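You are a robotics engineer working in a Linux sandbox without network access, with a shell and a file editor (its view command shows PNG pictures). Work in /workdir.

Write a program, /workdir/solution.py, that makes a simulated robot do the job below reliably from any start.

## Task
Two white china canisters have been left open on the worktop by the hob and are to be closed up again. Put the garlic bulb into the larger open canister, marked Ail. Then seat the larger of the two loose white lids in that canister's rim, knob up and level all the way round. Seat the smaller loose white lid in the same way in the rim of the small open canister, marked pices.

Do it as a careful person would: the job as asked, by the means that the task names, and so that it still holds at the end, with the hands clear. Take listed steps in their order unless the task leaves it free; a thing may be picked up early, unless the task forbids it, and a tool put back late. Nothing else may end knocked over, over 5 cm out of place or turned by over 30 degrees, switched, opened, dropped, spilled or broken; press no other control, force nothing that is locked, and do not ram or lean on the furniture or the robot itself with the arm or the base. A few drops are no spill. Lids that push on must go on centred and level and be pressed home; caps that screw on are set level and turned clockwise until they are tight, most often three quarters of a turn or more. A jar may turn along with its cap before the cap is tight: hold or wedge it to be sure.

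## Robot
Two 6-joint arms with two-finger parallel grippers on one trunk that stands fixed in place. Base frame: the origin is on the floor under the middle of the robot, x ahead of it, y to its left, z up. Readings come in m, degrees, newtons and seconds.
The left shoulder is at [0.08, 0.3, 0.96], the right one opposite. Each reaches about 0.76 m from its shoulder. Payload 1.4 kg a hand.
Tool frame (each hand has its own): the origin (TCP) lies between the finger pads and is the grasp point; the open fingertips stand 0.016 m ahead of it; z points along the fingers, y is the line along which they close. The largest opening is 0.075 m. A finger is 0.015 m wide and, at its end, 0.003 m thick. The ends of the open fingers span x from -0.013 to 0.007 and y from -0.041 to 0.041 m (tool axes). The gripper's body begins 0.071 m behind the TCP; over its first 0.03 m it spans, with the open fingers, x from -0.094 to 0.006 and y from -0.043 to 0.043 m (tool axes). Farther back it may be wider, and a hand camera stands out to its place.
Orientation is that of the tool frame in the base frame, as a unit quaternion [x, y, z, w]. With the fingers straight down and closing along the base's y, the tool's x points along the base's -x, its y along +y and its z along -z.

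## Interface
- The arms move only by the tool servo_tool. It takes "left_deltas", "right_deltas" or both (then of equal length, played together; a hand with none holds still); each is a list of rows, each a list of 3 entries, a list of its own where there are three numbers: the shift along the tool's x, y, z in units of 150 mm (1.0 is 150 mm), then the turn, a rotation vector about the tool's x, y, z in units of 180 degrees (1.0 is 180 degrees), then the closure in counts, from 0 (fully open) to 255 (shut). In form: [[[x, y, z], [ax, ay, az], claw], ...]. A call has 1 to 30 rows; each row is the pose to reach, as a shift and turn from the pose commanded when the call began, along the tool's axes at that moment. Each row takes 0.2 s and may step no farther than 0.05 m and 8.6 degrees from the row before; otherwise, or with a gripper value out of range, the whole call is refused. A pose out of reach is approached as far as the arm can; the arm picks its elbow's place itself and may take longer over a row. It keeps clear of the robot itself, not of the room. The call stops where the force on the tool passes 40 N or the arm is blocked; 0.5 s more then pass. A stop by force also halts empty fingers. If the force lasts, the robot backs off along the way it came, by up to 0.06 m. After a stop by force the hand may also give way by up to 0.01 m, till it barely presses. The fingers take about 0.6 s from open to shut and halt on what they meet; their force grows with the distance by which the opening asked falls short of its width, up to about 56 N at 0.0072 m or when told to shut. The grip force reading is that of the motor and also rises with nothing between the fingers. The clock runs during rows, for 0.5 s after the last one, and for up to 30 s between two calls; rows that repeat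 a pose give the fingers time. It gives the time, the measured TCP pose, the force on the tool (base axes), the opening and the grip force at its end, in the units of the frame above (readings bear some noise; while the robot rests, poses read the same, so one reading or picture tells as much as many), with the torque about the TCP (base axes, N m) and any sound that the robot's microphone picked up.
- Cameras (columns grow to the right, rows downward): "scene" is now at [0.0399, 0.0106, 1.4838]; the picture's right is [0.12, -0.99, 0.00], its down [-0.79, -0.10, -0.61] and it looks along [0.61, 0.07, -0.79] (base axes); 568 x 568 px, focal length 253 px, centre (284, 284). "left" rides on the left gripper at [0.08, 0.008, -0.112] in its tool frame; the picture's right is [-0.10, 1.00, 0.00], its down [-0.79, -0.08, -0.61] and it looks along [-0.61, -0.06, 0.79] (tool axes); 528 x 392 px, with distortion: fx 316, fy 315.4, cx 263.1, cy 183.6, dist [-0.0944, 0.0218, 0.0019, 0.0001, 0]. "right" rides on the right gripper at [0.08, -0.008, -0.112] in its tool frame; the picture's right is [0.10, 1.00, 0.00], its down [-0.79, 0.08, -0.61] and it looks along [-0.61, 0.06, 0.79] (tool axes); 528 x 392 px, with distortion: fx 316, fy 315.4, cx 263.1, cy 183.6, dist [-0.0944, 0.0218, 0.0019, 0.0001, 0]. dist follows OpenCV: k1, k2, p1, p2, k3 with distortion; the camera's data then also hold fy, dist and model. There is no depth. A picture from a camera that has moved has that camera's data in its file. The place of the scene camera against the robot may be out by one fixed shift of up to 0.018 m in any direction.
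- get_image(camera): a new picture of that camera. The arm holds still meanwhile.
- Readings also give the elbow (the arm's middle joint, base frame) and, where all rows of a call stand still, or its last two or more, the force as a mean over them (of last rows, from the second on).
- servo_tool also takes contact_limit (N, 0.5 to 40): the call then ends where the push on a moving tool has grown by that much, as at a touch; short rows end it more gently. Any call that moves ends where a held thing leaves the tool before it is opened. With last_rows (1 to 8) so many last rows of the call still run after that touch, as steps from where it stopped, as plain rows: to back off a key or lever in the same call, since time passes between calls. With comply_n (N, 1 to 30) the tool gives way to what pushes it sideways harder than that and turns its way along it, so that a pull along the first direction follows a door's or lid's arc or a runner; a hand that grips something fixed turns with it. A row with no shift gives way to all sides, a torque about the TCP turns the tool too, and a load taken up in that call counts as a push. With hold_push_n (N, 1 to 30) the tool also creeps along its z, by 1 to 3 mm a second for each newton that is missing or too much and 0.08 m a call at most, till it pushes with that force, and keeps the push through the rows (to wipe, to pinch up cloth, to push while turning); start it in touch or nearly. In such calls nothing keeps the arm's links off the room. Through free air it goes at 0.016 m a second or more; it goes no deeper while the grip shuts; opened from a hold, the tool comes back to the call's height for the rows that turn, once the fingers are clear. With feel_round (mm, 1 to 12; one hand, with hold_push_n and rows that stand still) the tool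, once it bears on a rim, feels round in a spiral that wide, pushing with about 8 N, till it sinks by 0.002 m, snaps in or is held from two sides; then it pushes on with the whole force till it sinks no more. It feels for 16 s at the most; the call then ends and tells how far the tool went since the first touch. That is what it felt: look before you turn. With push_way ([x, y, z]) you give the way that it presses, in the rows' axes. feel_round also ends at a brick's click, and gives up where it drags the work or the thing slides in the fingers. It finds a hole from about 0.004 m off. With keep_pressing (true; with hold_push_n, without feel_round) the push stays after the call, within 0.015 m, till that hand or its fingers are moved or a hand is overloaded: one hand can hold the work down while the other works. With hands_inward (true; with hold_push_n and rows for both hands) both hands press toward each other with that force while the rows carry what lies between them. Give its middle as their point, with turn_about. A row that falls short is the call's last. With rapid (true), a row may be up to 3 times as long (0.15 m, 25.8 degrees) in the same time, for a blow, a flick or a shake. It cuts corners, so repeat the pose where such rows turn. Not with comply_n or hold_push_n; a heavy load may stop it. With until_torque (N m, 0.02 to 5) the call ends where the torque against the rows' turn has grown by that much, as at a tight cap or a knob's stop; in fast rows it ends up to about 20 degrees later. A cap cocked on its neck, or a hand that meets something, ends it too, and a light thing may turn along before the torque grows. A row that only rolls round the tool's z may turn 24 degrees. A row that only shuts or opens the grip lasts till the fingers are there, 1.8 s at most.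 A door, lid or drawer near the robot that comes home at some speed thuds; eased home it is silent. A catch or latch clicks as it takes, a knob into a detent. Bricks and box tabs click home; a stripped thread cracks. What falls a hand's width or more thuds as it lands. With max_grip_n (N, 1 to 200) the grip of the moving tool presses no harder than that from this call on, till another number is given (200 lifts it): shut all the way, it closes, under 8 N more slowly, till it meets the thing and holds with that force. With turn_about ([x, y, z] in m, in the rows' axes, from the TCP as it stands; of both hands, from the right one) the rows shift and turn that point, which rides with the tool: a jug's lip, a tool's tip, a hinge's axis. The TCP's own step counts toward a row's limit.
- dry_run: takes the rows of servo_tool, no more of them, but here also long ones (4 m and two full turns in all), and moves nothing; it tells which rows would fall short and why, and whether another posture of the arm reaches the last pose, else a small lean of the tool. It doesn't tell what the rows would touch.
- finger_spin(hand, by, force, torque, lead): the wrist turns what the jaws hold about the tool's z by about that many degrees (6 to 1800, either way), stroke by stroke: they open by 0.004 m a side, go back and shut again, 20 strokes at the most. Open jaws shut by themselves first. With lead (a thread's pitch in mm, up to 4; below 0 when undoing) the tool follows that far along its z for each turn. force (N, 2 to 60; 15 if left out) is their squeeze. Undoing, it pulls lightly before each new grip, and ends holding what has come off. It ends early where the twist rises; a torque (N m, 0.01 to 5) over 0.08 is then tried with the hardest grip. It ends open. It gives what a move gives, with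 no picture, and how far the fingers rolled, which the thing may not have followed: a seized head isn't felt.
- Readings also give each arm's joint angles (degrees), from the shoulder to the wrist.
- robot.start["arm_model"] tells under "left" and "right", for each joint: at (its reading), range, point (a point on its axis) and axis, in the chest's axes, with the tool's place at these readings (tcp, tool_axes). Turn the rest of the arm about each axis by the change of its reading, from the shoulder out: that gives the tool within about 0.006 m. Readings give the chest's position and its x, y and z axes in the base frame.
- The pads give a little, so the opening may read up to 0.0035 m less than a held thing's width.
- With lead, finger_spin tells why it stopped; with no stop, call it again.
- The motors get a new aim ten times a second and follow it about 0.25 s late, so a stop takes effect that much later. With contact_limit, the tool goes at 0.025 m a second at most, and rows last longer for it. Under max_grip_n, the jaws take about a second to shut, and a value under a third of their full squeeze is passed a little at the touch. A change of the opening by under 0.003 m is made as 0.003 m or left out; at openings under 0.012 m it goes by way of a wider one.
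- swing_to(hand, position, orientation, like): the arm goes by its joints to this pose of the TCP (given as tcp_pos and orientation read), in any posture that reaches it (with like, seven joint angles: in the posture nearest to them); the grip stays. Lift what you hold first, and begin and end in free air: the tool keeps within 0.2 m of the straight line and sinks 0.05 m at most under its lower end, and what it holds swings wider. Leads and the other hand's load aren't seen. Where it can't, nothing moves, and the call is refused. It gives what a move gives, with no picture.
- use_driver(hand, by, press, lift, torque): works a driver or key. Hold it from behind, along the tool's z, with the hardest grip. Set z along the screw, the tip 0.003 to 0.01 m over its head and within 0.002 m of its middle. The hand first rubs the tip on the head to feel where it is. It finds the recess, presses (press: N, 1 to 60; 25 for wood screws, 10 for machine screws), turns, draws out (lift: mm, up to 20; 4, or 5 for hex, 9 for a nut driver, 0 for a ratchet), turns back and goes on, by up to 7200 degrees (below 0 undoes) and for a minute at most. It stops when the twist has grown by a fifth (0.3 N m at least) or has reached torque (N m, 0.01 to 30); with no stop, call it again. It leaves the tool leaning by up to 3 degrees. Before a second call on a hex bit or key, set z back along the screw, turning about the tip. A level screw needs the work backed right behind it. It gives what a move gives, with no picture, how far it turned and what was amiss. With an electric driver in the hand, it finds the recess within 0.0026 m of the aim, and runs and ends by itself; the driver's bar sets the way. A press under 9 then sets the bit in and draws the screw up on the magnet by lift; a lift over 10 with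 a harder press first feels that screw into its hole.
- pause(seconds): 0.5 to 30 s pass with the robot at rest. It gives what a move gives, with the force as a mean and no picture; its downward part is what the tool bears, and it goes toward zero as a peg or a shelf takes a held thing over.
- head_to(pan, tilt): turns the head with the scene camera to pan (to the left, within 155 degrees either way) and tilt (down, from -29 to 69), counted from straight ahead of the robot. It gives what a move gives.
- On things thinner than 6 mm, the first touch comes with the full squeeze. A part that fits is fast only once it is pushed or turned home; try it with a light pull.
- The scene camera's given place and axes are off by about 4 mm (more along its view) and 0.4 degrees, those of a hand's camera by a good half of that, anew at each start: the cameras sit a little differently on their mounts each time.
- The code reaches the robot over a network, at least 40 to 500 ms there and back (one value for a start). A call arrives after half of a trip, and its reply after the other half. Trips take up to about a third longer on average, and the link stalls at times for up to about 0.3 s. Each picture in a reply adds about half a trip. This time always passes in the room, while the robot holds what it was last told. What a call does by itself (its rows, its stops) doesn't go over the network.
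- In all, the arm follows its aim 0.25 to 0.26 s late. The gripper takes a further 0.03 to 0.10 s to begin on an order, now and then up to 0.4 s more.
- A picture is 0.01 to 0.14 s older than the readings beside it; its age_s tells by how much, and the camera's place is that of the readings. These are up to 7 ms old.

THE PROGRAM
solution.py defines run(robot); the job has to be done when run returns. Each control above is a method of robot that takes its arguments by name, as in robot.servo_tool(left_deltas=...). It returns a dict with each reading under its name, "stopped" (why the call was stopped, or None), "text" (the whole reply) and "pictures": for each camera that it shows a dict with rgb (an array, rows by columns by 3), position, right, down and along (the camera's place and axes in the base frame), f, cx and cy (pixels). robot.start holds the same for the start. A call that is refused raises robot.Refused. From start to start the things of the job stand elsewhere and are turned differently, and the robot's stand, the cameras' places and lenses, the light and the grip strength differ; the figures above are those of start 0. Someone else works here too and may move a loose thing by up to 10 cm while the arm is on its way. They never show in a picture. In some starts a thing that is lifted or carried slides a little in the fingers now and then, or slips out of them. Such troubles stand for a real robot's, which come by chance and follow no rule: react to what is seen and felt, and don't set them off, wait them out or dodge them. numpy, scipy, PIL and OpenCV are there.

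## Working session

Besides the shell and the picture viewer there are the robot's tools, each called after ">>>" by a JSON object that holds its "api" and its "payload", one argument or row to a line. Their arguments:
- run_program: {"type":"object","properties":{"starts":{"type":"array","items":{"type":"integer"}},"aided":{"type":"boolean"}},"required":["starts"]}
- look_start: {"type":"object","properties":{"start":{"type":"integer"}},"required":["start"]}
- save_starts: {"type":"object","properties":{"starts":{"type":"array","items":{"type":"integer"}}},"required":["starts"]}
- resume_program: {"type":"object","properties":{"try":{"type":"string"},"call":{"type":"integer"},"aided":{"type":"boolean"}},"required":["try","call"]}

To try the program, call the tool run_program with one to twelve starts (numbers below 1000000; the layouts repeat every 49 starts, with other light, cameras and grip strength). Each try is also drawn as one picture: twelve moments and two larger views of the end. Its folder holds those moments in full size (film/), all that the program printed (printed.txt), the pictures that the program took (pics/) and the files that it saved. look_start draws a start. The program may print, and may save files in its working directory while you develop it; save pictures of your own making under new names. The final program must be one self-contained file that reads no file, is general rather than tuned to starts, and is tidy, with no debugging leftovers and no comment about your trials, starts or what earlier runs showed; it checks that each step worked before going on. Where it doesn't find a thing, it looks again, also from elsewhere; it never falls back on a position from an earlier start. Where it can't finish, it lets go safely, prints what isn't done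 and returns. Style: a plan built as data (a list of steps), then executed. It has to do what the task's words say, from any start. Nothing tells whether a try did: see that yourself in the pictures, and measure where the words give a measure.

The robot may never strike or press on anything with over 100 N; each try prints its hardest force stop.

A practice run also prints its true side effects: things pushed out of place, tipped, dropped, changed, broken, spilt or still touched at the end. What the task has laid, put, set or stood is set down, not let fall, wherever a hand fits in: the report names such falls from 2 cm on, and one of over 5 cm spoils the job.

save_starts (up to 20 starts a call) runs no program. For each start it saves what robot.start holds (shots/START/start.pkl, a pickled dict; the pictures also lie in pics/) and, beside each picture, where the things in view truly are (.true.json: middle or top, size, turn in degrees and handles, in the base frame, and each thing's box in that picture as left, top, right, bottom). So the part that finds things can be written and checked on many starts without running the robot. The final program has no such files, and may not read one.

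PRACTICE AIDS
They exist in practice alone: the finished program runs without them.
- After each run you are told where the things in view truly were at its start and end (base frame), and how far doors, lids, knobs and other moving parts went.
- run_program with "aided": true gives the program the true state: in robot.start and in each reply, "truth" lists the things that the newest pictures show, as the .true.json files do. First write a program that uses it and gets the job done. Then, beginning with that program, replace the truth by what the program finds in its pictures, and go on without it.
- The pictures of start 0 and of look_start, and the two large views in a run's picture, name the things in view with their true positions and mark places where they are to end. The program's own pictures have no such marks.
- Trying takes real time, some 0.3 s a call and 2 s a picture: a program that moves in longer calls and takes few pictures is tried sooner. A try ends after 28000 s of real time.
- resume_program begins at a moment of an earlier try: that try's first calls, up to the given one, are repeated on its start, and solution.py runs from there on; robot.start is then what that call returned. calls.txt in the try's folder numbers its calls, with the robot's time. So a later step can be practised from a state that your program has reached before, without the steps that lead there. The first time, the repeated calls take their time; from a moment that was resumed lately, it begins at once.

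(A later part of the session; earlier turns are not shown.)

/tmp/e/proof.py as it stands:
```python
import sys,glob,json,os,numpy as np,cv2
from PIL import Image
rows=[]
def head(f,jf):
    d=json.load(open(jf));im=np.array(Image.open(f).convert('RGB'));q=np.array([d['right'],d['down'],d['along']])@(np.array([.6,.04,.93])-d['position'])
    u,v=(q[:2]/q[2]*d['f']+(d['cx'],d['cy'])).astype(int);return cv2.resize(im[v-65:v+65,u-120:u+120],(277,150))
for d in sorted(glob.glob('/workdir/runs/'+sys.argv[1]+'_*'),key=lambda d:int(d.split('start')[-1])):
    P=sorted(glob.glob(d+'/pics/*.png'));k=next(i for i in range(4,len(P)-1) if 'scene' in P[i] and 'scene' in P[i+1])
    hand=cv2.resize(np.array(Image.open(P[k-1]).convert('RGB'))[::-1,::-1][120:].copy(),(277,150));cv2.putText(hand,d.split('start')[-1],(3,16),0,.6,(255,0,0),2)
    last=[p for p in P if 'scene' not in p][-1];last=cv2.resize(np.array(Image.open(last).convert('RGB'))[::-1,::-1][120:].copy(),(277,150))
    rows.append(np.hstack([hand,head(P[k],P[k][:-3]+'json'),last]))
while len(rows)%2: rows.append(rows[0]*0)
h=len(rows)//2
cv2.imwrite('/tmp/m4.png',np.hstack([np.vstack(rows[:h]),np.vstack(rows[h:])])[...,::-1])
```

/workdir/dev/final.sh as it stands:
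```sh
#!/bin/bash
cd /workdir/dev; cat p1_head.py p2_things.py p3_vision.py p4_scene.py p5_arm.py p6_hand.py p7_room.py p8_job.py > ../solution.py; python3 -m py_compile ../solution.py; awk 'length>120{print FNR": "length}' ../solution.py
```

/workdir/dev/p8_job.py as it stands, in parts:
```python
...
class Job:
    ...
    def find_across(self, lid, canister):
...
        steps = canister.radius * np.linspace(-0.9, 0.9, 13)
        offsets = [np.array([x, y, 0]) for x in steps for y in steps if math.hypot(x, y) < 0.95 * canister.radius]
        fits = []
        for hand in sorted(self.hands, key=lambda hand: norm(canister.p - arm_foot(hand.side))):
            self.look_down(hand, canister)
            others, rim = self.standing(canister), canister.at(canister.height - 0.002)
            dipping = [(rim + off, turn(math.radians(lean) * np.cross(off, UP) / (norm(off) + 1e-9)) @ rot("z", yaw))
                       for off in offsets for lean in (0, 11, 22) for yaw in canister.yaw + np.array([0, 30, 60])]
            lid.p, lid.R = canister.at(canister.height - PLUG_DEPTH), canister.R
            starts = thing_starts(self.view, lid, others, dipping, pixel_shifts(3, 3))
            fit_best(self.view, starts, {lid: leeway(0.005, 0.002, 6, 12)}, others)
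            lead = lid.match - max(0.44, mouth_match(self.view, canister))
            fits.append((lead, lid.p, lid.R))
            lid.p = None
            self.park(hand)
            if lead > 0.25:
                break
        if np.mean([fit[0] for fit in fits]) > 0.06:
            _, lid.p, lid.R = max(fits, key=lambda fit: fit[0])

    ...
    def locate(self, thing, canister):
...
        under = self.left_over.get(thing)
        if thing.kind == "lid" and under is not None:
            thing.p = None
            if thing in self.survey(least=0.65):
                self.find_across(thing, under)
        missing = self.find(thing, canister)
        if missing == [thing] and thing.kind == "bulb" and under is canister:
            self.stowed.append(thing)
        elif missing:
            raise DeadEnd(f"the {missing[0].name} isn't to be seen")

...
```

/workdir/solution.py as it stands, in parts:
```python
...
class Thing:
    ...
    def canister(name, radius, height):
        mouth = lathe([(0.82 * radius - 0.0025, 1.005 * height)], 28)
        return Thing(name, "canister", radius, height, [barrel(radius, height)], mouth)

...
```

```bash
cd /workdir && for d in runs/052_*; do echo "== $d"; grep -E "ONTOP|TROUBLE" $d/dbg.txt | grep -v test: | sed -E 's/ +/ /g; s/\[ /[/g; s/ grip .*//; s/ can 0.*//' | cut -c1-130 | head -10; done
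```

```text
== runs/052_start1130
[34 89s] ONTOP large lid 0.81/0.95 [-14. 6.7 3.2] lean 13 dyaw 19 TRUE [-12. 9. 2.5] lean 13 dyaw 15
[61 145s] TROUBLE the large lid isn't seated true
[67 157s] ONTOP large lid 0.61/0.74 [2.9 -5.1 -1.2] lean 2 dyaw 4 TRUE [2. -6. -0.5] lean 0 dyaw 5
[70 170s] ONTOP large lid 0.84/0.77 [8.4 -9.9 -0.9] lean 2 dyaw 2 TRUE [2. -6. -0.5] lean 0 dyaw 5
[125 274s] ONTOP small lid 0.54/1.00 [2.8 1. -0.3] lean 8 dyaw -6 TRUE [-137. 83. -82.5] lean 0 dyaw 0
[128 289s] ONTOP small lid 0.62/1.00 [-12.6 -10.5 3.4] lean 10 dyaw -2 TRUE [-137. 83. -82.5] lean 0 dyaw 0
[129 300s] ONTOP test on an empty canister: None
== runs/052_start1133
[35 104s] ONTOP large lid 0.80/0.75 [-7.4 29.2 5.7] lean 14 dyaw 3 TRUE [-5. 29. 4.5] lean 14 dyaw 3
[71 193s] TROUBLE the left hand doesn't see the small lid where it was
[101 280s] ONTOP small lid 0.92/1.00 [2.6 -0.9 -0.9] lean 11 dyaw -1 TRUE [-4. 2. 2.5] lean 12 dyaw 3
== runs/052_start1136
[33 88s] ONTOP large lid 0.82/0.49 [-0.8 -12.6 3.1] lean 14 dyaw -7 TRUE [1. -12. 0.5] lean 13 dyaw -8
[101 209s] ONTOP small lid 0.53/1.00 [1.8 0.3 -1.2] lean 8 dyaw -4 TRUE [-270. 68. -82.5] lean 0 dyaw 1
[104 222s] ONTOP small lid 0.56/1.00 [0.5 -0.3 -1.7] lean 8 dyaw 2 TRUE [-270. 68. -82.5] lean 0 dyaw 1
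[105 231s] ONTOP test on an empty canister: None
[136 289s] TROUBLE the small lid isn't seated true
[142 303s] ONTOP small lid 0.76/1.00 [2.3 -1.7 -0.4] lean 4 dyaw 12 TRUE [0. 0. -0.5] lean 0 dyaw 17
== runs/052_start1139
[35 103s] ONTOP large lid 0.60/0.67 [13.5 5.1 0.3] lean 8 dyaw 16 TRUE [7. 1. 1.5] lean 9 dyaw 12
[38 117s] ONTOP large lid 0.68/0.74 [-0.4 4.4 7.1] lean 7 dyaw 19 TRUE [7. 1. 1.5] lean 9 dyaw 12
[95 253s] ONTOP small lid 0.66/1.00 [2.6 4. 0.2] lean 5 dyaw -1 TRUE [-2. 6. 2.5] lean 11 dyaw -1
[98 267s] ONTOP small lid 0.67/1.00 [-6.3 1.4 3.9] lean 9 dyaw 25 TRUE [-2. 6. 2.5] lean 11 dyaw -1
[133 338s] TROUBLE the small lid isn't seated true
[139 351s] ONTOP small lid 0.74/1.00 [4.2 -4.3 -0. ] lean 4 dyaw -27 TRUE [1. -4. -0.5] lean 0 dyaw -27
== runs/052_start1142
[32 88s] ONTOP large lid 0.92/0.80 [21.6 -0.3 4.2] lean 9 dyaw 13 TRUE [20. 0. 2.5] lean 11 dyaw 13
[67 160s] TROUBLE the right hand doesn't see the small lid where it was
[97 238s] ONTOP small lid 0.80/1.00 [12.4 -0.4 0.5] lean 7 dyaw -2 TRUE [3. -3. 2.5] lean 9 dyaw -4
== runs/052_start1145
[35 106s] ONTOP large lid 0.53/0.88 [21.6 6.3 -2.1] lean 29 dyaw -5 TRUE [2. -1. 0.5] lean 36 dyaw -15
[38 120s] ONTOP large lid 0.84/0.59 [15.7 -11.7 4.7] lean 25 dyaw -17 TRUE [2. -1. 0.5] lean 36 dyaw -15
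[61 168s] TROUBLE the right hand doesn't get into place at the large canister
[67 184s] ONTOP large lid 0.54/0.81 [9.3 -1.1 1.5] lean 25 dyaw -5 TRUE [6. -2. 1.5] lean 27 dyaw -12
[70 199s] ONTOP large lid 0.74/0.60 [17.7 -12.2 2.2] lean 22 dyaw -14 TRUE [6. -2. 1.5] lean 27 dyaw -12
[140 366s] ONTOP small lid 0.57/1.00 [2.8 0.7 -1. ] lean 7 dyaw 4 TRUE [-89. -110. -81.5] lean 135 dyaw -23
[143 381s] ONTOP small lid 0.52/1.00 [-5. -3.9 0.7] lean 9 dyaw -1 TRUE [-89. -110. -81.5] lean 135 dyaw -23
[145 391s] TROUBLE no hand can bring the small lid to the small canister
[148 398s] ONTOP small lid 0.60/1.00 [2.3 1.3 -1. ] lean 8 dyaw 1 TRUE [-89. -110. -81.5] lean 135 dyaw -23
[151 412s] ONTOP small lid 0.54/1.00 [1.3 -0.9 -1.8] lean 8 dyaw -2 TRUE [-89. -110. -81.5] lean 135 dyaw -23
== runs/052_start1148
[18 52s] TROUBLE the large lid slipped out of the right hand
[48 112s] ONTOP large lid 0.48/0.35 [-4.8 2.2 1.7] lean 5 dyaw 18 TRUE [-188. 23. -104.5] lean 0 dyaw 0
[51 126s] ONTOP large lid 0.65/0.95 [-1.2 2.7 -0.7] lean 5 dyaw 5 TRUE [-188. 23. -104.5] lean 0 dyaw 0
[52 136s] ONTOP test on an empty canister: None
[114 253s] ONTOP small lid 0.73/0.54 [-11.5 -0.3 7.1] lean 7 dyaw 3 TRUE [-143. 74. -82.5] lean 0 dyaw 0
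[117 267s] ONTOP small lid 0.53/0.80 [-0.6 2.5 -0.7] lean 6 dyaw 2 TRUE [-143. 74. -82.5] lean 0 dyaw 0
[118 276s] ONTOP test on an empty canister: None
== runs/052_start1151
[20 57s] TROUBLE the large lid slipped out of the right hand
[65 150s] TROUBLE the left hand doesn't see the small lid where it was
[96 212s] ONTOP small lid 0.58/1.00 [0.8 0.9 -1.2] lean 7 dyaw -4 TRUE [-271. 69. -82.5] lean 0 dyaw -1
[99 224s] ONTOP small lid 0.57/1.00 [-0.6 0.6 -1.7] lean 6 dyaw -3 TRUE [-271. 69. -82.5] lean 0 dyaw -1
[100 235s] ONTOP test on an empty canister: None
[111 256s] TROUBLE the small lid slipped out of the left hand
```

```bash
cd /workdir && python3 - <<'E'
p='dev/p8_job.py';s=open(p).read()
s=s.replace('"""Seek a lid anywhere on a canister\'s rim; it is there if it explains the pictures better than an open mouth."""','"""Seek a lid anywhere on a canister\'s rim; it is there if it fits the pictures better than an open mouth."""')
s=s.replace('"""Find a thing and its canister. A thing that was left over a canister may lie on it, or out of sight in it."""','"""Find a thing and its canister. What was left over a canister may lie on it, or out of sight in it."""')
open(p,'w').write(s)
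E
dev/final.sh; python3 -m pyflakes solution.py 2>&1 | head; grep -n -i -E "pickle|open\(|truth|debug|trial|TODO" solution.py; diff dev_bak3/solution_final_045.py solution.py | grep '^>' | cut -c3-; mkdir -p dev_bak4 && cp dev/p*.py dev_bak4/ && cp solution.py dev_bak4/solution_final_053.py
```

```text
python3.13: No module named pyflakes
def edge_match(view, points, normals, near):
    """The share of outline points that lie within about so many pixels of a plain edge."""
    offset, plain = seek_edges(view.fine, view.project(points), normals, 3.0)
    return float(np.mean(np.minimum(2 * plain, 1) * np.exp(-0.5 * (offset / near) ** 2)))


def mouth_match(view, canister):
    """How plainly a picture shows a canister's whole mouth."""
    points, normals, _ = contour(view, canister.p + canister.mouth @ canister.R.T, 3)
    return edge_match(view, points, -normals, 1.5)


            thing.match = edge_match(view, points, normals, 2.5 if thing.kind == "bulb" and spacing > 2 else 1.0)
DOWN_VIEWS = ((0.05, 15), (0.08, 22), (0.11, 28), (0.14, 32), (0.18, 36), (0.22, 40), (0.27, 42), (0.33, 42))
        covered = [under for t, under in self.left_over.items() if t.kind == "lid" and (t.p is None or t.raised)]
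        known = held + [t for t in self.standing()
                        if t.raised or t in covered or still_there(view, t, self.standing(t) + held)]
    def look_down(self, hand, canister):
        """Take a picture of a canister's top from as steeply above it as the arm reaches."""
        heading, top = bearing(hand.side, canister.p), canister.at(canister.height)
        poses = [(top + rot("z", heading) @ (-back, 0, 0.11), aim(heading, tilt)) for back, tilt in DOWN_VIEWS]
        self.park(hand.other)
        self.travel(hand, *next((pose for pose in poses if strain(hand, *pose) < 2), poses[-1]))
        self.look(hand)

    def find_across(self, lid, canister):
        """Seek a lid anywhere on a canister's rim; it is there if it fits the pictures better than an open mouth."""
        steps = canister.radius * np.linspace(-0.9, 0.9, 13)
        offsets = [np.array([x, y, 0]) for x in steps for y in steps if math.hypot(x, y) < 0.95 * canister.radius]
        fits = []
        for hand in sorted(self.hands, key=lambda hand: norm(canister.p - arm_foot(hand.side))):
            self.look_down(hand, canister)
            others, rim = self.standing(canister), canister.at(canister.height - 0.002)
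            dipping = [(rim + off, turn(math.radians(lean) * np.cross(off, UP) / (norm(off) + 1e-9)) @ rot("z", yaw))
                       for off in offsets for lean in (0, 11, 22) for yaw in canister.yaw + np.array([0, 30, 60])]
            lid.p, lid.R = canister.at(canister.height - PLUG_DEPTH), canister.R
            starts = thing_starts(self.view, lid, others, dipping, pixel_shifts(3, 3))
            fit_best(self.view, starts, {lid: leeway(0.005, 0.002, 6, 12)}, others)
            lead = lid.match - max(0.44, mouth_match(self.view, canister))
            fits.append((lead, lid.p, lid.R))
            lid.p = None
            self.park(hand)
            if lead > 0.25:
                break
        if np.mean([fit[0] for fit in fits]) > 0.06:
            _, lid.p, lid.R = max(fits, key=lambda fit: fit[0])

        # Close up, a lid on a rim is too shadowed to steer by; its canister serves instead.
        guide = self.left_over.get(thing, thing) if thing.raised else thing
        self.come_near(hand, guide, thing.at(plan.grip.height), *plan.way, plan.grip.roll)
        self.see(hand, guide)
        self.home_in(hand, guide, place, R, 0.002, 0.0025)
            over = thing.raised and norm((thing.p - canister.p)[:2]) < canister.radius + thing.radius
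        """Find a thing and its canister. What was left over a canister may lie on it, or out of sight in it."""
        under = self.left_over.get(thing)
        if thing.kind == "lid" and under is not None:
            thing.p = None
            if thing in self.survey(least=0.65):
                self.find_across(thing, under)
        if missing == [thing] and thing.kind == "bulb" and under is canister:
            self.stowed.append(thing)
        elif missing:
        self.left_over.pop(lid, None)
```

>>> {"api": "run_program", "payload": {
  "starts": [2000,2001,2002,2003,2004,2005,2006,2007,2008,2009,2010,2011],
  "aided": false
}}

```text
start 2000: the program ran to its end; ended at 272 s after 119 calls; force stops 0; side effects: none; picture: runs/053_start2000/film.png
truly, at the start (base frame, m): garlic bulb middle [0.711, 0.145, 0.926], turned 93.0 degrees; garlic canister middle [0.49, -0.288, 0.955], turned 14.0 degrees; garlic canister lid middle [0.477, -0.044, 0.918], turned 65.0 degrees; spice canister lid middle [0.601, 0.162, 0.918], turned -156.0 degrees; spice canister middle [0.62, -0.129, 0.944], turned 121.0 degrees; dishwasher start button middle [0.362, -0.377, 0.771], slid to -0.0 (shut 0.0, open 0.002); dishwasher program dial middle [0.353, -0.097, 0.777], turned to 0.0 degrees (shut 0.0, open 240.0); salt canister middle [0.634, -0.35, 0.955], turned -180.0 degrees; salt canister lid middle [0.634, -0.35, 1.022], turned -180.0 degrees
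truly, at the end (base frame, m): garlic canister middle [0.49, -0.288, 0.955], turned 14.0 degrees; garlic canister lid middle [0.491, -0.288, 1.022], turned 15.0 degrees; spice canister lid middle [0.616, -0.13, 1.0], turned 120.0 degrees; spice canister middle [0.62, -0.129, 0.944], turned 121.0 degrees; salt canister lid middle [0.634, -0.35, 1.022], turned -180.0 degrees; dishwasher program dial middle [0.353, -0.097, 0.777], turned to 0.0 degrees (shut 0.0, open 240.0); salt canister middle [0.634, -0.35, 0.955], turned -180.0 degrees
truly, parts that move: dishwasher start button slides from 0 (shut) to 2 (open) mm: -0 at the start, -0 to -0 on the way, -0 at the end; dishwasher program dial turns from 0 (shut) to 240 (open) degrees: 0 at the start, 0 to 0 on the way, 0 at the end

start 2001: the program ran to its end; ended at 207 s after 94 calls; force stops 0; side effects: none; picture: runs/053_start2001/film.png
truly, at the start (base frame, m): garlic bulb middle [0.589, 0.31, 0.926], turned 125.0 degrees; garlic canister middle [0.617, -0.089, 0.955], turned 55.0 degrees; garlic canister lid middle [0.46, 0.106, 0.918], turned -45.0 degrees; spice canister lid middle [0.419, 0.21, 0.918], turned -27.0 degrees; spice canister middle [0.633, 0.192, 0.944], turned 157.0 degrees; dishwasher program dial middle [0.459, -0.031, 0.777], turned to 0.0 degrees (shut 0.0, open 240.0); dishwasher start button middle [0.664, -0.223, 0.771], slid to -0.0 (shut 0.0, open 0.002)
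truly, at the end (base frame, m): garlic canister middle [0.617, -0.089, 0.955], turned 55.0 degrees; garlic canister lid middle [0.618, -0.09, 1.022], turned -34.0 degrees; spice canister lid middle [0.635, 0.192, 1.0], turned -21.0 degrees; spice canister middle [0.633, 0.192, 0.944], turned 157.0 degrees
truly, parts that move: dishwasher program dial turns from 0 (shut) to 240 (open) degrees: 0 at the start, 0 to 0 on the way, 0 at the end; dishwasher start button slides from 0 (shut) to 2 (open) mm: -0 at the start, -0 to -0 on the way, -0 at the end; dishwasher power button slides from 0 (shut) to 2 (open) mm: -0 at the start, -0 to -0 on the way, -0 at the end
seat the large lid on the large canister: the right hand doesn't see the large lid where it was

start 2002: the program ran to its end; ended at 320 s after 116 calls; force stops 0; side effects: none; picture: runs/053_start2002/film.png
truly, at the start (base frame, m): garlic bulb middle [0.603, 0.32, 0.926], turned 143.0 degrees; garlic canister middle [0.73, -0.064, 0.955], turned -61.0 degrees; garlic canister lid middle [0.435, 0.03, 0.918], turned 106.0 degrees; spice canister lid middle [0.527, 0.158, 0.918], turned -37.0 degrees; spice canister middle [0.626, 0.096, 0.944], turned -139.0 degrees; dishwasher program dial middle [0.53, -0.102, 0.777], turned to 0.0 degrees (shut 0.0, open 240.0); dishwasher power button middle [0.494, -0.053, 0.771], slid to -0.0 (shut 0.0, open 0.002)
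truly, at the end (base frame, m): garlic canister middle [0.73, -0.064, 0.955], turned -61.0 degrees; garlic canister lid middle [0.727, -0.063, 1.022], turned 119.0 degrees; spice canister lid middle [0.626, 0.096, 1.0], turned -45.0 degrees; spice canister middle [0.626, 0.096, 0.944], turned -139.0 degrees
truly, parts that move: dishwasher program dial turns from 0 (shut) to 240 (open) degrees: 0 at the start, 0 to 0 on the way, 0 at the end; dishwasher power button slides from 0 (shut) to 2 (open) mm: -0 at the start, -0 to -0 on the way, -0 at the end; dishwasher start button slides from 0 (shut) to 2 (open) mm: -0 at the start, -0 to -0 on the way, -0 at the end

start 2003: the program ran to its end; ended at 188 s after 86 calls; force stops 0; side effects: none; picture: runs/053_start2003/film.png
truly, at the start (base frame, m): garlic bulb middle [0.501, 0.216, 0.926], turned -173.0 degrees; garlic canister middle [0.591, -0.15, 0.955], turned -136.0 degrees; garlic canister lid middle [0.488, 0.027, 0.918], turned 75.0 degrees; spice canister lid middle [0.419, 0.129, 0.918], turned 17.0 degrees; spice canister middle [0.677, 0.112, 0.944], turned -59.0 degrees; dishwasher program dial middle [0.459, -0.102, 0.777], turned to 0.0 degrees (shut 0.0, open 240.0); dishwasher start button middle [0.664, -0.294, 0.771], slid to -0.0 (shut 0.0, open 0.002); salt canister middle [0.771, -0.148, 0.955], turned -135.0 degrees; salt canister lid middle [0.771, -0.148, 1.022], turned -135.0 degrees
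truly, at the end (base frame, m): garlic canister middle [0.591, -0.15, 0.955], turned -136.0 degrees; garlic canister lid middle [0.59, -0.15, 1.022], turned 44.0 degrees; spice canister lid middle [0.677, 0.113, 1.0], turned 32.0 degrees; spice canister middle [0.677, 0.112, 0.944], turned -59.0 degrees
truly, parts that move: dishwasher program dial turns from 0 (shut) to 240 (open) degrees: 0 at the start, 0 to 0 on the way, 0 at the end; dishwasher start button slides from 0 (shut) to 2 (open) mm: -0 at the start, -0 to -0 on the way, -0 at the end; dishwasher power button slides from 0 (shut) to 2 (open) mm: -0 at the start, -0 to -0 on the way, -0 at the end

start 2004: the program ran to its end; ended at 284 s after 126 calls; force stops 0; side effects: none; picture: runs/053_start2004/film.png
truly, at the start (base frame, m): garlic bulb middle [0.583, 0.25, 0.926], turned -32.0 degrees; garlic canister middle [0.686, -0.141, 0.955], turned 109.0 degrees; garlic canister lid middle [0.513, 0.068, 0.918], turned 42.0 degrees; spice canister lid middle [0.333, 0.129, 0.918], turned -150.0 degrees; spice canister middle [0.686, 0.17, 0.944], turned 12.0 degrees; dishwasher program dial middle [0.459, -0.031, 0.777], turned to 0.0 degrees (shut 0.0, open 240.0); dishwasher start button middle [0.664, -0.223, 0.771], slid to -0.0 (shut 0.0, open 0.002)
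truly, at the end (base frame, m): garlic canister middle [0.686, -0.141, 0.955], turned 109.0 degrees; garlic canister lid middle [0.686, -0.143, 1.022], turned 20.0 degrees; spice canister lid middle [0.686, 0.17, 1.0], turned -171.0 degrees; spice canister middle [0.686, 0.17, 0.944], turned 12.0 degrees
truly, parts that move: dishwasher program dial turns from 0 (shut) to 240 (open) degrees: 0 at the start, 0 to 0 on the way, 0 at the end; dishwasher start button slides from 0 (shut) to 2 (open) mm: -0 at the start, -0 to -0 on the way, -0 at the end; dishwasher power button slides from 0 (shut) to 2 (open) mm: -0 at the start, -0 to -0 on the way, -0 at the end
seat the small lid on the small canister: the left hand doesn't see the small lid where it was

start 2005: the program ran to its end; ended at 237 s after 112 calls; force stops 0; side effects: none; picture: runs/053_start2005/film.png
truly, at the start (base frame, m): garlic bulb middle [0.543, 0.318, 0.926], turned 115.0 degrees; garlic canister middle [0.536, -0.143, 0.955], turned -45.0 degrees; garlic canister lid middle [0.47, -0.025, 0.918], turned 130.0 degrees; spice canister lid middle [0.427, 0.095, 0.918], turned 177.0 degrees; spice canister middle [0.635, 0.139, 0.944], turned 180.0 degrees; dishwasher program dial middle [0.459, -0.102, 0.777], turned to 0.0 degrees (shut 0.0, open 240.0); dishwasher power button middle [0.423, -0.053, 0.771], slid to -0.0 (shut 0.0, open 0.002); dishwasher start button middle [0.664, -0.294, 0.771], slid to -0.0 (shut 0.0, open 0.002); salt canister middle [0.748, -0.171, 0.955], turned -135.0 degrees; salt canister lid middle [0.748, -0.171, 1.022], turned -135.0 degrees
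truly, at the end (base frame, m): garlic canister middle [0.536, -0.143, 0.955], turned -45.0 degrees; garlic canister lid middle [0.535, -0.144, 1.022], turned 135.0 degrees; spice canister lid middle [0.635, 0.138, 1.0], turned -180.0 degrees; spice canister middle [0.635, 0.139, 0.944], turned 180.0 degrees
truly, parts that move: dishwasher program dial turns from 0 (shut) to 240 (open) degrees: 0 at the start, 0 to 0 on the way, 0 at the end; dishwasher power button slides from 0 (shut) to 2 (open) mm: -0 at the start, -0 to -0 on the way, -0 at the end; dishwasher start button slides from 0 (shut) to 2 (open) mm: -0 at the start, -0 to -0 on the way, -0 at the end
seat the large lid on the large canister: the large lid slipped out of the right hand
seat the small lid on the small canister: the left hand doesn't see the small lid where it was

start 2006: the program ran to its end; ended at 288 s after 115 calls; force stops 0; side effects: none; picture: runs/053_start2006/film.png
truly, at the start (base frame, m): garlic bulb middle [0.789, 0.084, 0.926], turned 37.0 degrees; garlic canister middle [0.577, -0.189, 0.955], turned -134.0 degrees; garlic canister lid middle [0.536, -0.014, 0.918], turned -131.0 degrees; spice canister lid middle [0.672, 0.217, 0.918], turned 119.0 degrees; spice canister middle [0.711, -0.021, 0.944], turned 149.0 degrees; dishwasher start button middle [0.512, -0.327, 0.771], slid to -0.0 (shut 0.0, open 0.002); dishwasher program dial middle [0.503, -0.047, 0.777], turned to 0.0 degrees (shut 0.0, open 240.0); dishwasher power button middle [0.512, 0.013, 0.771], slid to -0.0 (shut 0.0, open 0.002); salt canister middle [0.73, -0.327, 0.955], turned -180.0 degrees; salt canister lid middle [0.73, -0.327, 1.022], turned -180.0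 degrees
truly, at the end (base frame, m): garlic canister middle [0.577, -0.189, 0.955], turned -134.0 degrees; garlic canister lid middle [0.578, -0.189, 1.022], turned -135.0 degrees; spice canister lid middle [0.712, -0.021, 1.0], turned 61.0 degrees; spice canister middle [0.711, -0.021, 0.944], turned 149.0 degrees
truly, parts that move: dishwasher start button slides from 0 (shut) to 2 (open) mm: -0 at the start, -0 to -0 on the way, -0 at the end; dishwasher program dial turns from 0 (shut) to 240 (open) degrees: 0 at the start, 0 to 0 on the way, 0 at the end; dishwasher power button slides from 0 (shut) to 2 (open) mm: -0 at the start, -0 to -0 on the way, -0 at the end

start 2007: the program ran to its end; ended at 205 s after 86 calls; force stops 0; side effects: none; picture: runs/053_start2007/film.png
truly, at the start (base frame, m): garlic bulb middle [0.53, 0.313, 0.926], turned -36.0 degrees; garlic canister middle [0.588, -0.107, 0.955], turned 124.0 degrees; garlic canister lid middle [0.457, -0.023, 0.918], turned -49.0 degrees; spice canister lid middle [0.319, 0.114, 0.918], turned -75.0 degrees; spice canister middle [0.648, 0.144, 0.944], turned 113.0 degrees; dishwasher program dial middle [0.459, -0.102, 0.777], turned to 0.0 degrees (shut 0.0, open 240.0); dishwasher power button middle [0.423, -0.053, 0.771], slid to -0.0 (shut 0.0, open 0.002); salt canister middle [0.756, -0.163, 0.955], turned -135.0 degrees; salt canister lid middle [0.756, -0.163, 1.022], turned -135.0 degrees
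truly, at the end (base frame, m): garlic canister middle [0.588, -0.107, 0.955], turned 124.0 degrees; garlic canister lid middle [0.586, -0.107, 1.022], turned -56.0 degrees; spice canister lid middle [0.647, 0.144, 1.0], turned -67.0 degrees; spice canister middle [0.648, 0.144, 0.944], turned 113.0 degrees
truly, parts that move: dishwasher program dial turns from 0 (shut) to 240 (open) degrees: 0 at the start, 0 to 0 on the way, 0 at the end; dishwasher power button slides from 0 (shut) to 2 (open) mm: -0 at the start, -0 to -0 on the way, -0 at the end; dishwasher start button slides from 0 (shut) to 2 (open) mm: -0 at the start, -0 to -0 on the way, -0 at the end

start 2008: the program ran to its end; ended at 201 s after 86 calls; force stops 0; side effects: none; picture: runs/053_start2008/film.png
truly, at the start (base frame, m): garlic bulb middle [0.566, 0.25, 0.926], turned -84.0 degrees; garlic canister middle [0.672, -0.083, 0.955], turned -72.0 degrees; garlic canister lid middle [0.487, -0.029, 0.918], turned 138.0 degrees; spice canister lid middle [0.443, 0.095, 0.918], turned 91.0 degrees; spice canister middle [0.628, 0.088, 0.944], turned -32.0 degrees; dishwasher program dial middle [0.53, -0.102, 0.777], turned to 0.0 degrees (shut 0.0, open 240.0); dishwasher power button middle [0.494, -0.053, 0.771], slid to -0.0 (shut 0.0, open 0.002); salt canister middle [0.819, -0.171, 0.955], turned -135.0 degrees
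truly, at the end (base frame, m): garlic canister middle [0.672, -0.083, 0.955], turned -72.0 degrees; garlic canister lid middle [0.674, -0.087, 1.022], turned 108.0 degrees; spice canister lid middle [0.627, 0.088, 1.0], turned 58.0 degrees; spice canister middle [0.628, 0.088, 0.944], turned -32.0 degrees
truly, parts that move: dishwasher program dial turns from 0 (shut) to 240 (open) degrees: 0 at the start, 0 to 0 on the way, 0 at the end; dishwasher power button slides from 0 (shut) to 2 (open) mm: -0 at the start, -0 to -0 on the way, -0 at the end; dishwasher start button slides from 0 (shut) to 2 (open) mm: -0 at the start, -0 to -0 on the way, -0 at the end

start 2009: the program ran to its end; ended at 189 s after 91 calls; force stops 0; side effects: none; picture: runs/053_start2009/film.png
truly, at the start (base frame, m): garlic bulb middle [0.583, 0.235, 0.926], turned -77.0 degrees; garlic canister middle [0.579, -0.145, 0.955], turned -61.0 degrees; garlic canister lid middle [0.442, 0.001, 0.918], turned -134.0 degrees; spice canister lid middle [0.338, 0.148, 0.918], turned 153.0 degrees; spice canister middle [0.648, 0.124, 0.944], turned 166.0 degrees; dishwasher program dial middle [0.459, -0.102, 0.777], turned to 0.0 degrees (shut 0.0, open 240.0); dishwasher power button middle [0.423, -0.053, 0.771], slid to -0.0 (shut 0.0, open 0.002); dishwasher start button middle [0.664, -0.294, 0.771], slid to -0.0 (shut 0.0, open 0.002); salt canister middle [0.778, -0.141, 0.955], turned -135.0 degrees; salt canister lid middle [0.778, -0.141, 1.022], turned -135.0 degrees
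truly, at the end (base frame, m): garlic canister middle [0.579, -0.145, 0.955], turned -61.0 degrees; garlic canister lid middle [0.579, -0.146, 1.022], turned -151.0 degrees; spice canister lid middle [0.648, 0.124, 1.0], turned 167.0 degrees; spice canister middle [0.648, 0.124, 0.944], turned 166.0 degrees
truly, parts that move: dishwasher program dial turns from 0 (shut) to 240 (open) degrees: 0 at the start, 0 to 0 on the way, 0 at the end; dishwasher power button slides from 0 (shut) to 2 (open) mm: -0 at the start, -0 to -0 on the way, -0 at the end; dishwasher start button slides from 0 (shut) to 2 (open) mm: -0 at the start, -0 to -0 on the way, -0 at the end

start 2010: the program ran to its end; ended at 216 s after 91 calls; force stops 0; side effects: none; picture: runs/053_start2010/film.png
truly, at the start (base frame, m): garlic bulb middle [0.676, 0.372, 0.926], turned -85.0 degrees; garlic canister middle [0.696, -0.003, 0.955], turned 82.0 degrees; garlic canister lid middle [0.552, -0.069, 0.918], turned 35.0 degrees; spice canister lid middle [0.334, 0.114, 0.918], turned 69.0 degrees; spice canister middle [0.556, 0.221, 0.944], turned -26.0 degrees; dishwasher program dial middle [0.459, -0.031, 0.777], turned to 0.0 degrees (shut 0.0, open 240.0); dishwasher start button middle [0.664, -0.223, 0.771], slid to -0.0 (shut 0.0, open 0.002)
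truly, at the end (base frame, m): garlic canister middle [0.696, -0.003, 0.955], turned 82.0 degrees; garlic canister lid middle [0.692, -0.001, 1.022], turned 83.0 degrees; spice canister lid middle [0.557, 0.221, 1.0], turned 63.0 degrees; spice canister middle [0.556, 0.221, 0.944], turned -26.0 degrees
truly, parts that move: dishwasher program dial turns from 0 (shut) to 240 (open) degrees: 0 at the start, 0 to 0 on the way, 0 at the end; dishwasher start button slides from 0 (shut) to 2 (open) mm: -0 at the start, -0 to -0 on the way, -0 at the end; dishwasher power button slides from 0 (shut) to 2 (open) mm: -0 at the start, -0 to -0 on the way, -0 at the end

start 2011: the program ran to its end; ended at 202 s after 95 calls; force stops 0; side effects: none; picture: runs/053_start2011/film.png
truly, at the start (base frame, m): garlic bulb middle [0.63, 0.288, 0.926], turned 53.0 degrees; garlic canister middle [0.523, -0.097, 0.955], turned 78.0 degrees; garlic canister lid middle [0.434, 0.024, 0.918], turned 56.0 degrees; spice canister lid middle [0.352, 0.124, 0.918], turned 113.0 degrees; spice canister middle [0.52, 0.136, 0.944], turned 179.0 degrees; dishwasher program dial middle [0.459, -0.102, 0.777], turned to 0.0 degrees (shut 0.0, open 240.0); dishwasher power button middle [0.423, -0.053, 0.771], slid to -0.0 (shut 0.0, open 0.002); dishwasher start button middle [0.664, -0.294, 0.771], slid to -0.0 (shut 0.0, open 0.002); salt canister middle [0.747, -0.069, 0.955], turned -135.0 degrees; salt canister lid middle [0.747, -0.069, 1.022], turned -135.0 degrees
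truly, at the end (base frame, m): garlic canister middle [0.523, -0.097, 0.955], turned 78.0 degrees; garlic canister lid middle [0.521, -0.099, 1.022], turned 78.0 degrees; spice canister lid middle [0.522, 0.137, 1.0], turned 87.0 degrees; spice canister middle [0.52, 0.136, 0.944], turned 179.0 degrees
truly, parts that move: dishwasher program dial turns from 0 (shut) to 240 (open) degrees: 0 at the start, 0 to 0 on the way, 0 at the end; dishwasher power button slides from 0 (shut) to 2 (open) mm: -0 at the start, -0 to -0 on the way, -0 at the end; dishwasher start button slides from 0 (shut) to 2 (open) mm: -0 at the start, -0 to -0 on the way, -0 at the end
```

```bash
cd /workdir && python3 /tmp/e/proof.py 053
```

```text
(no output)
```

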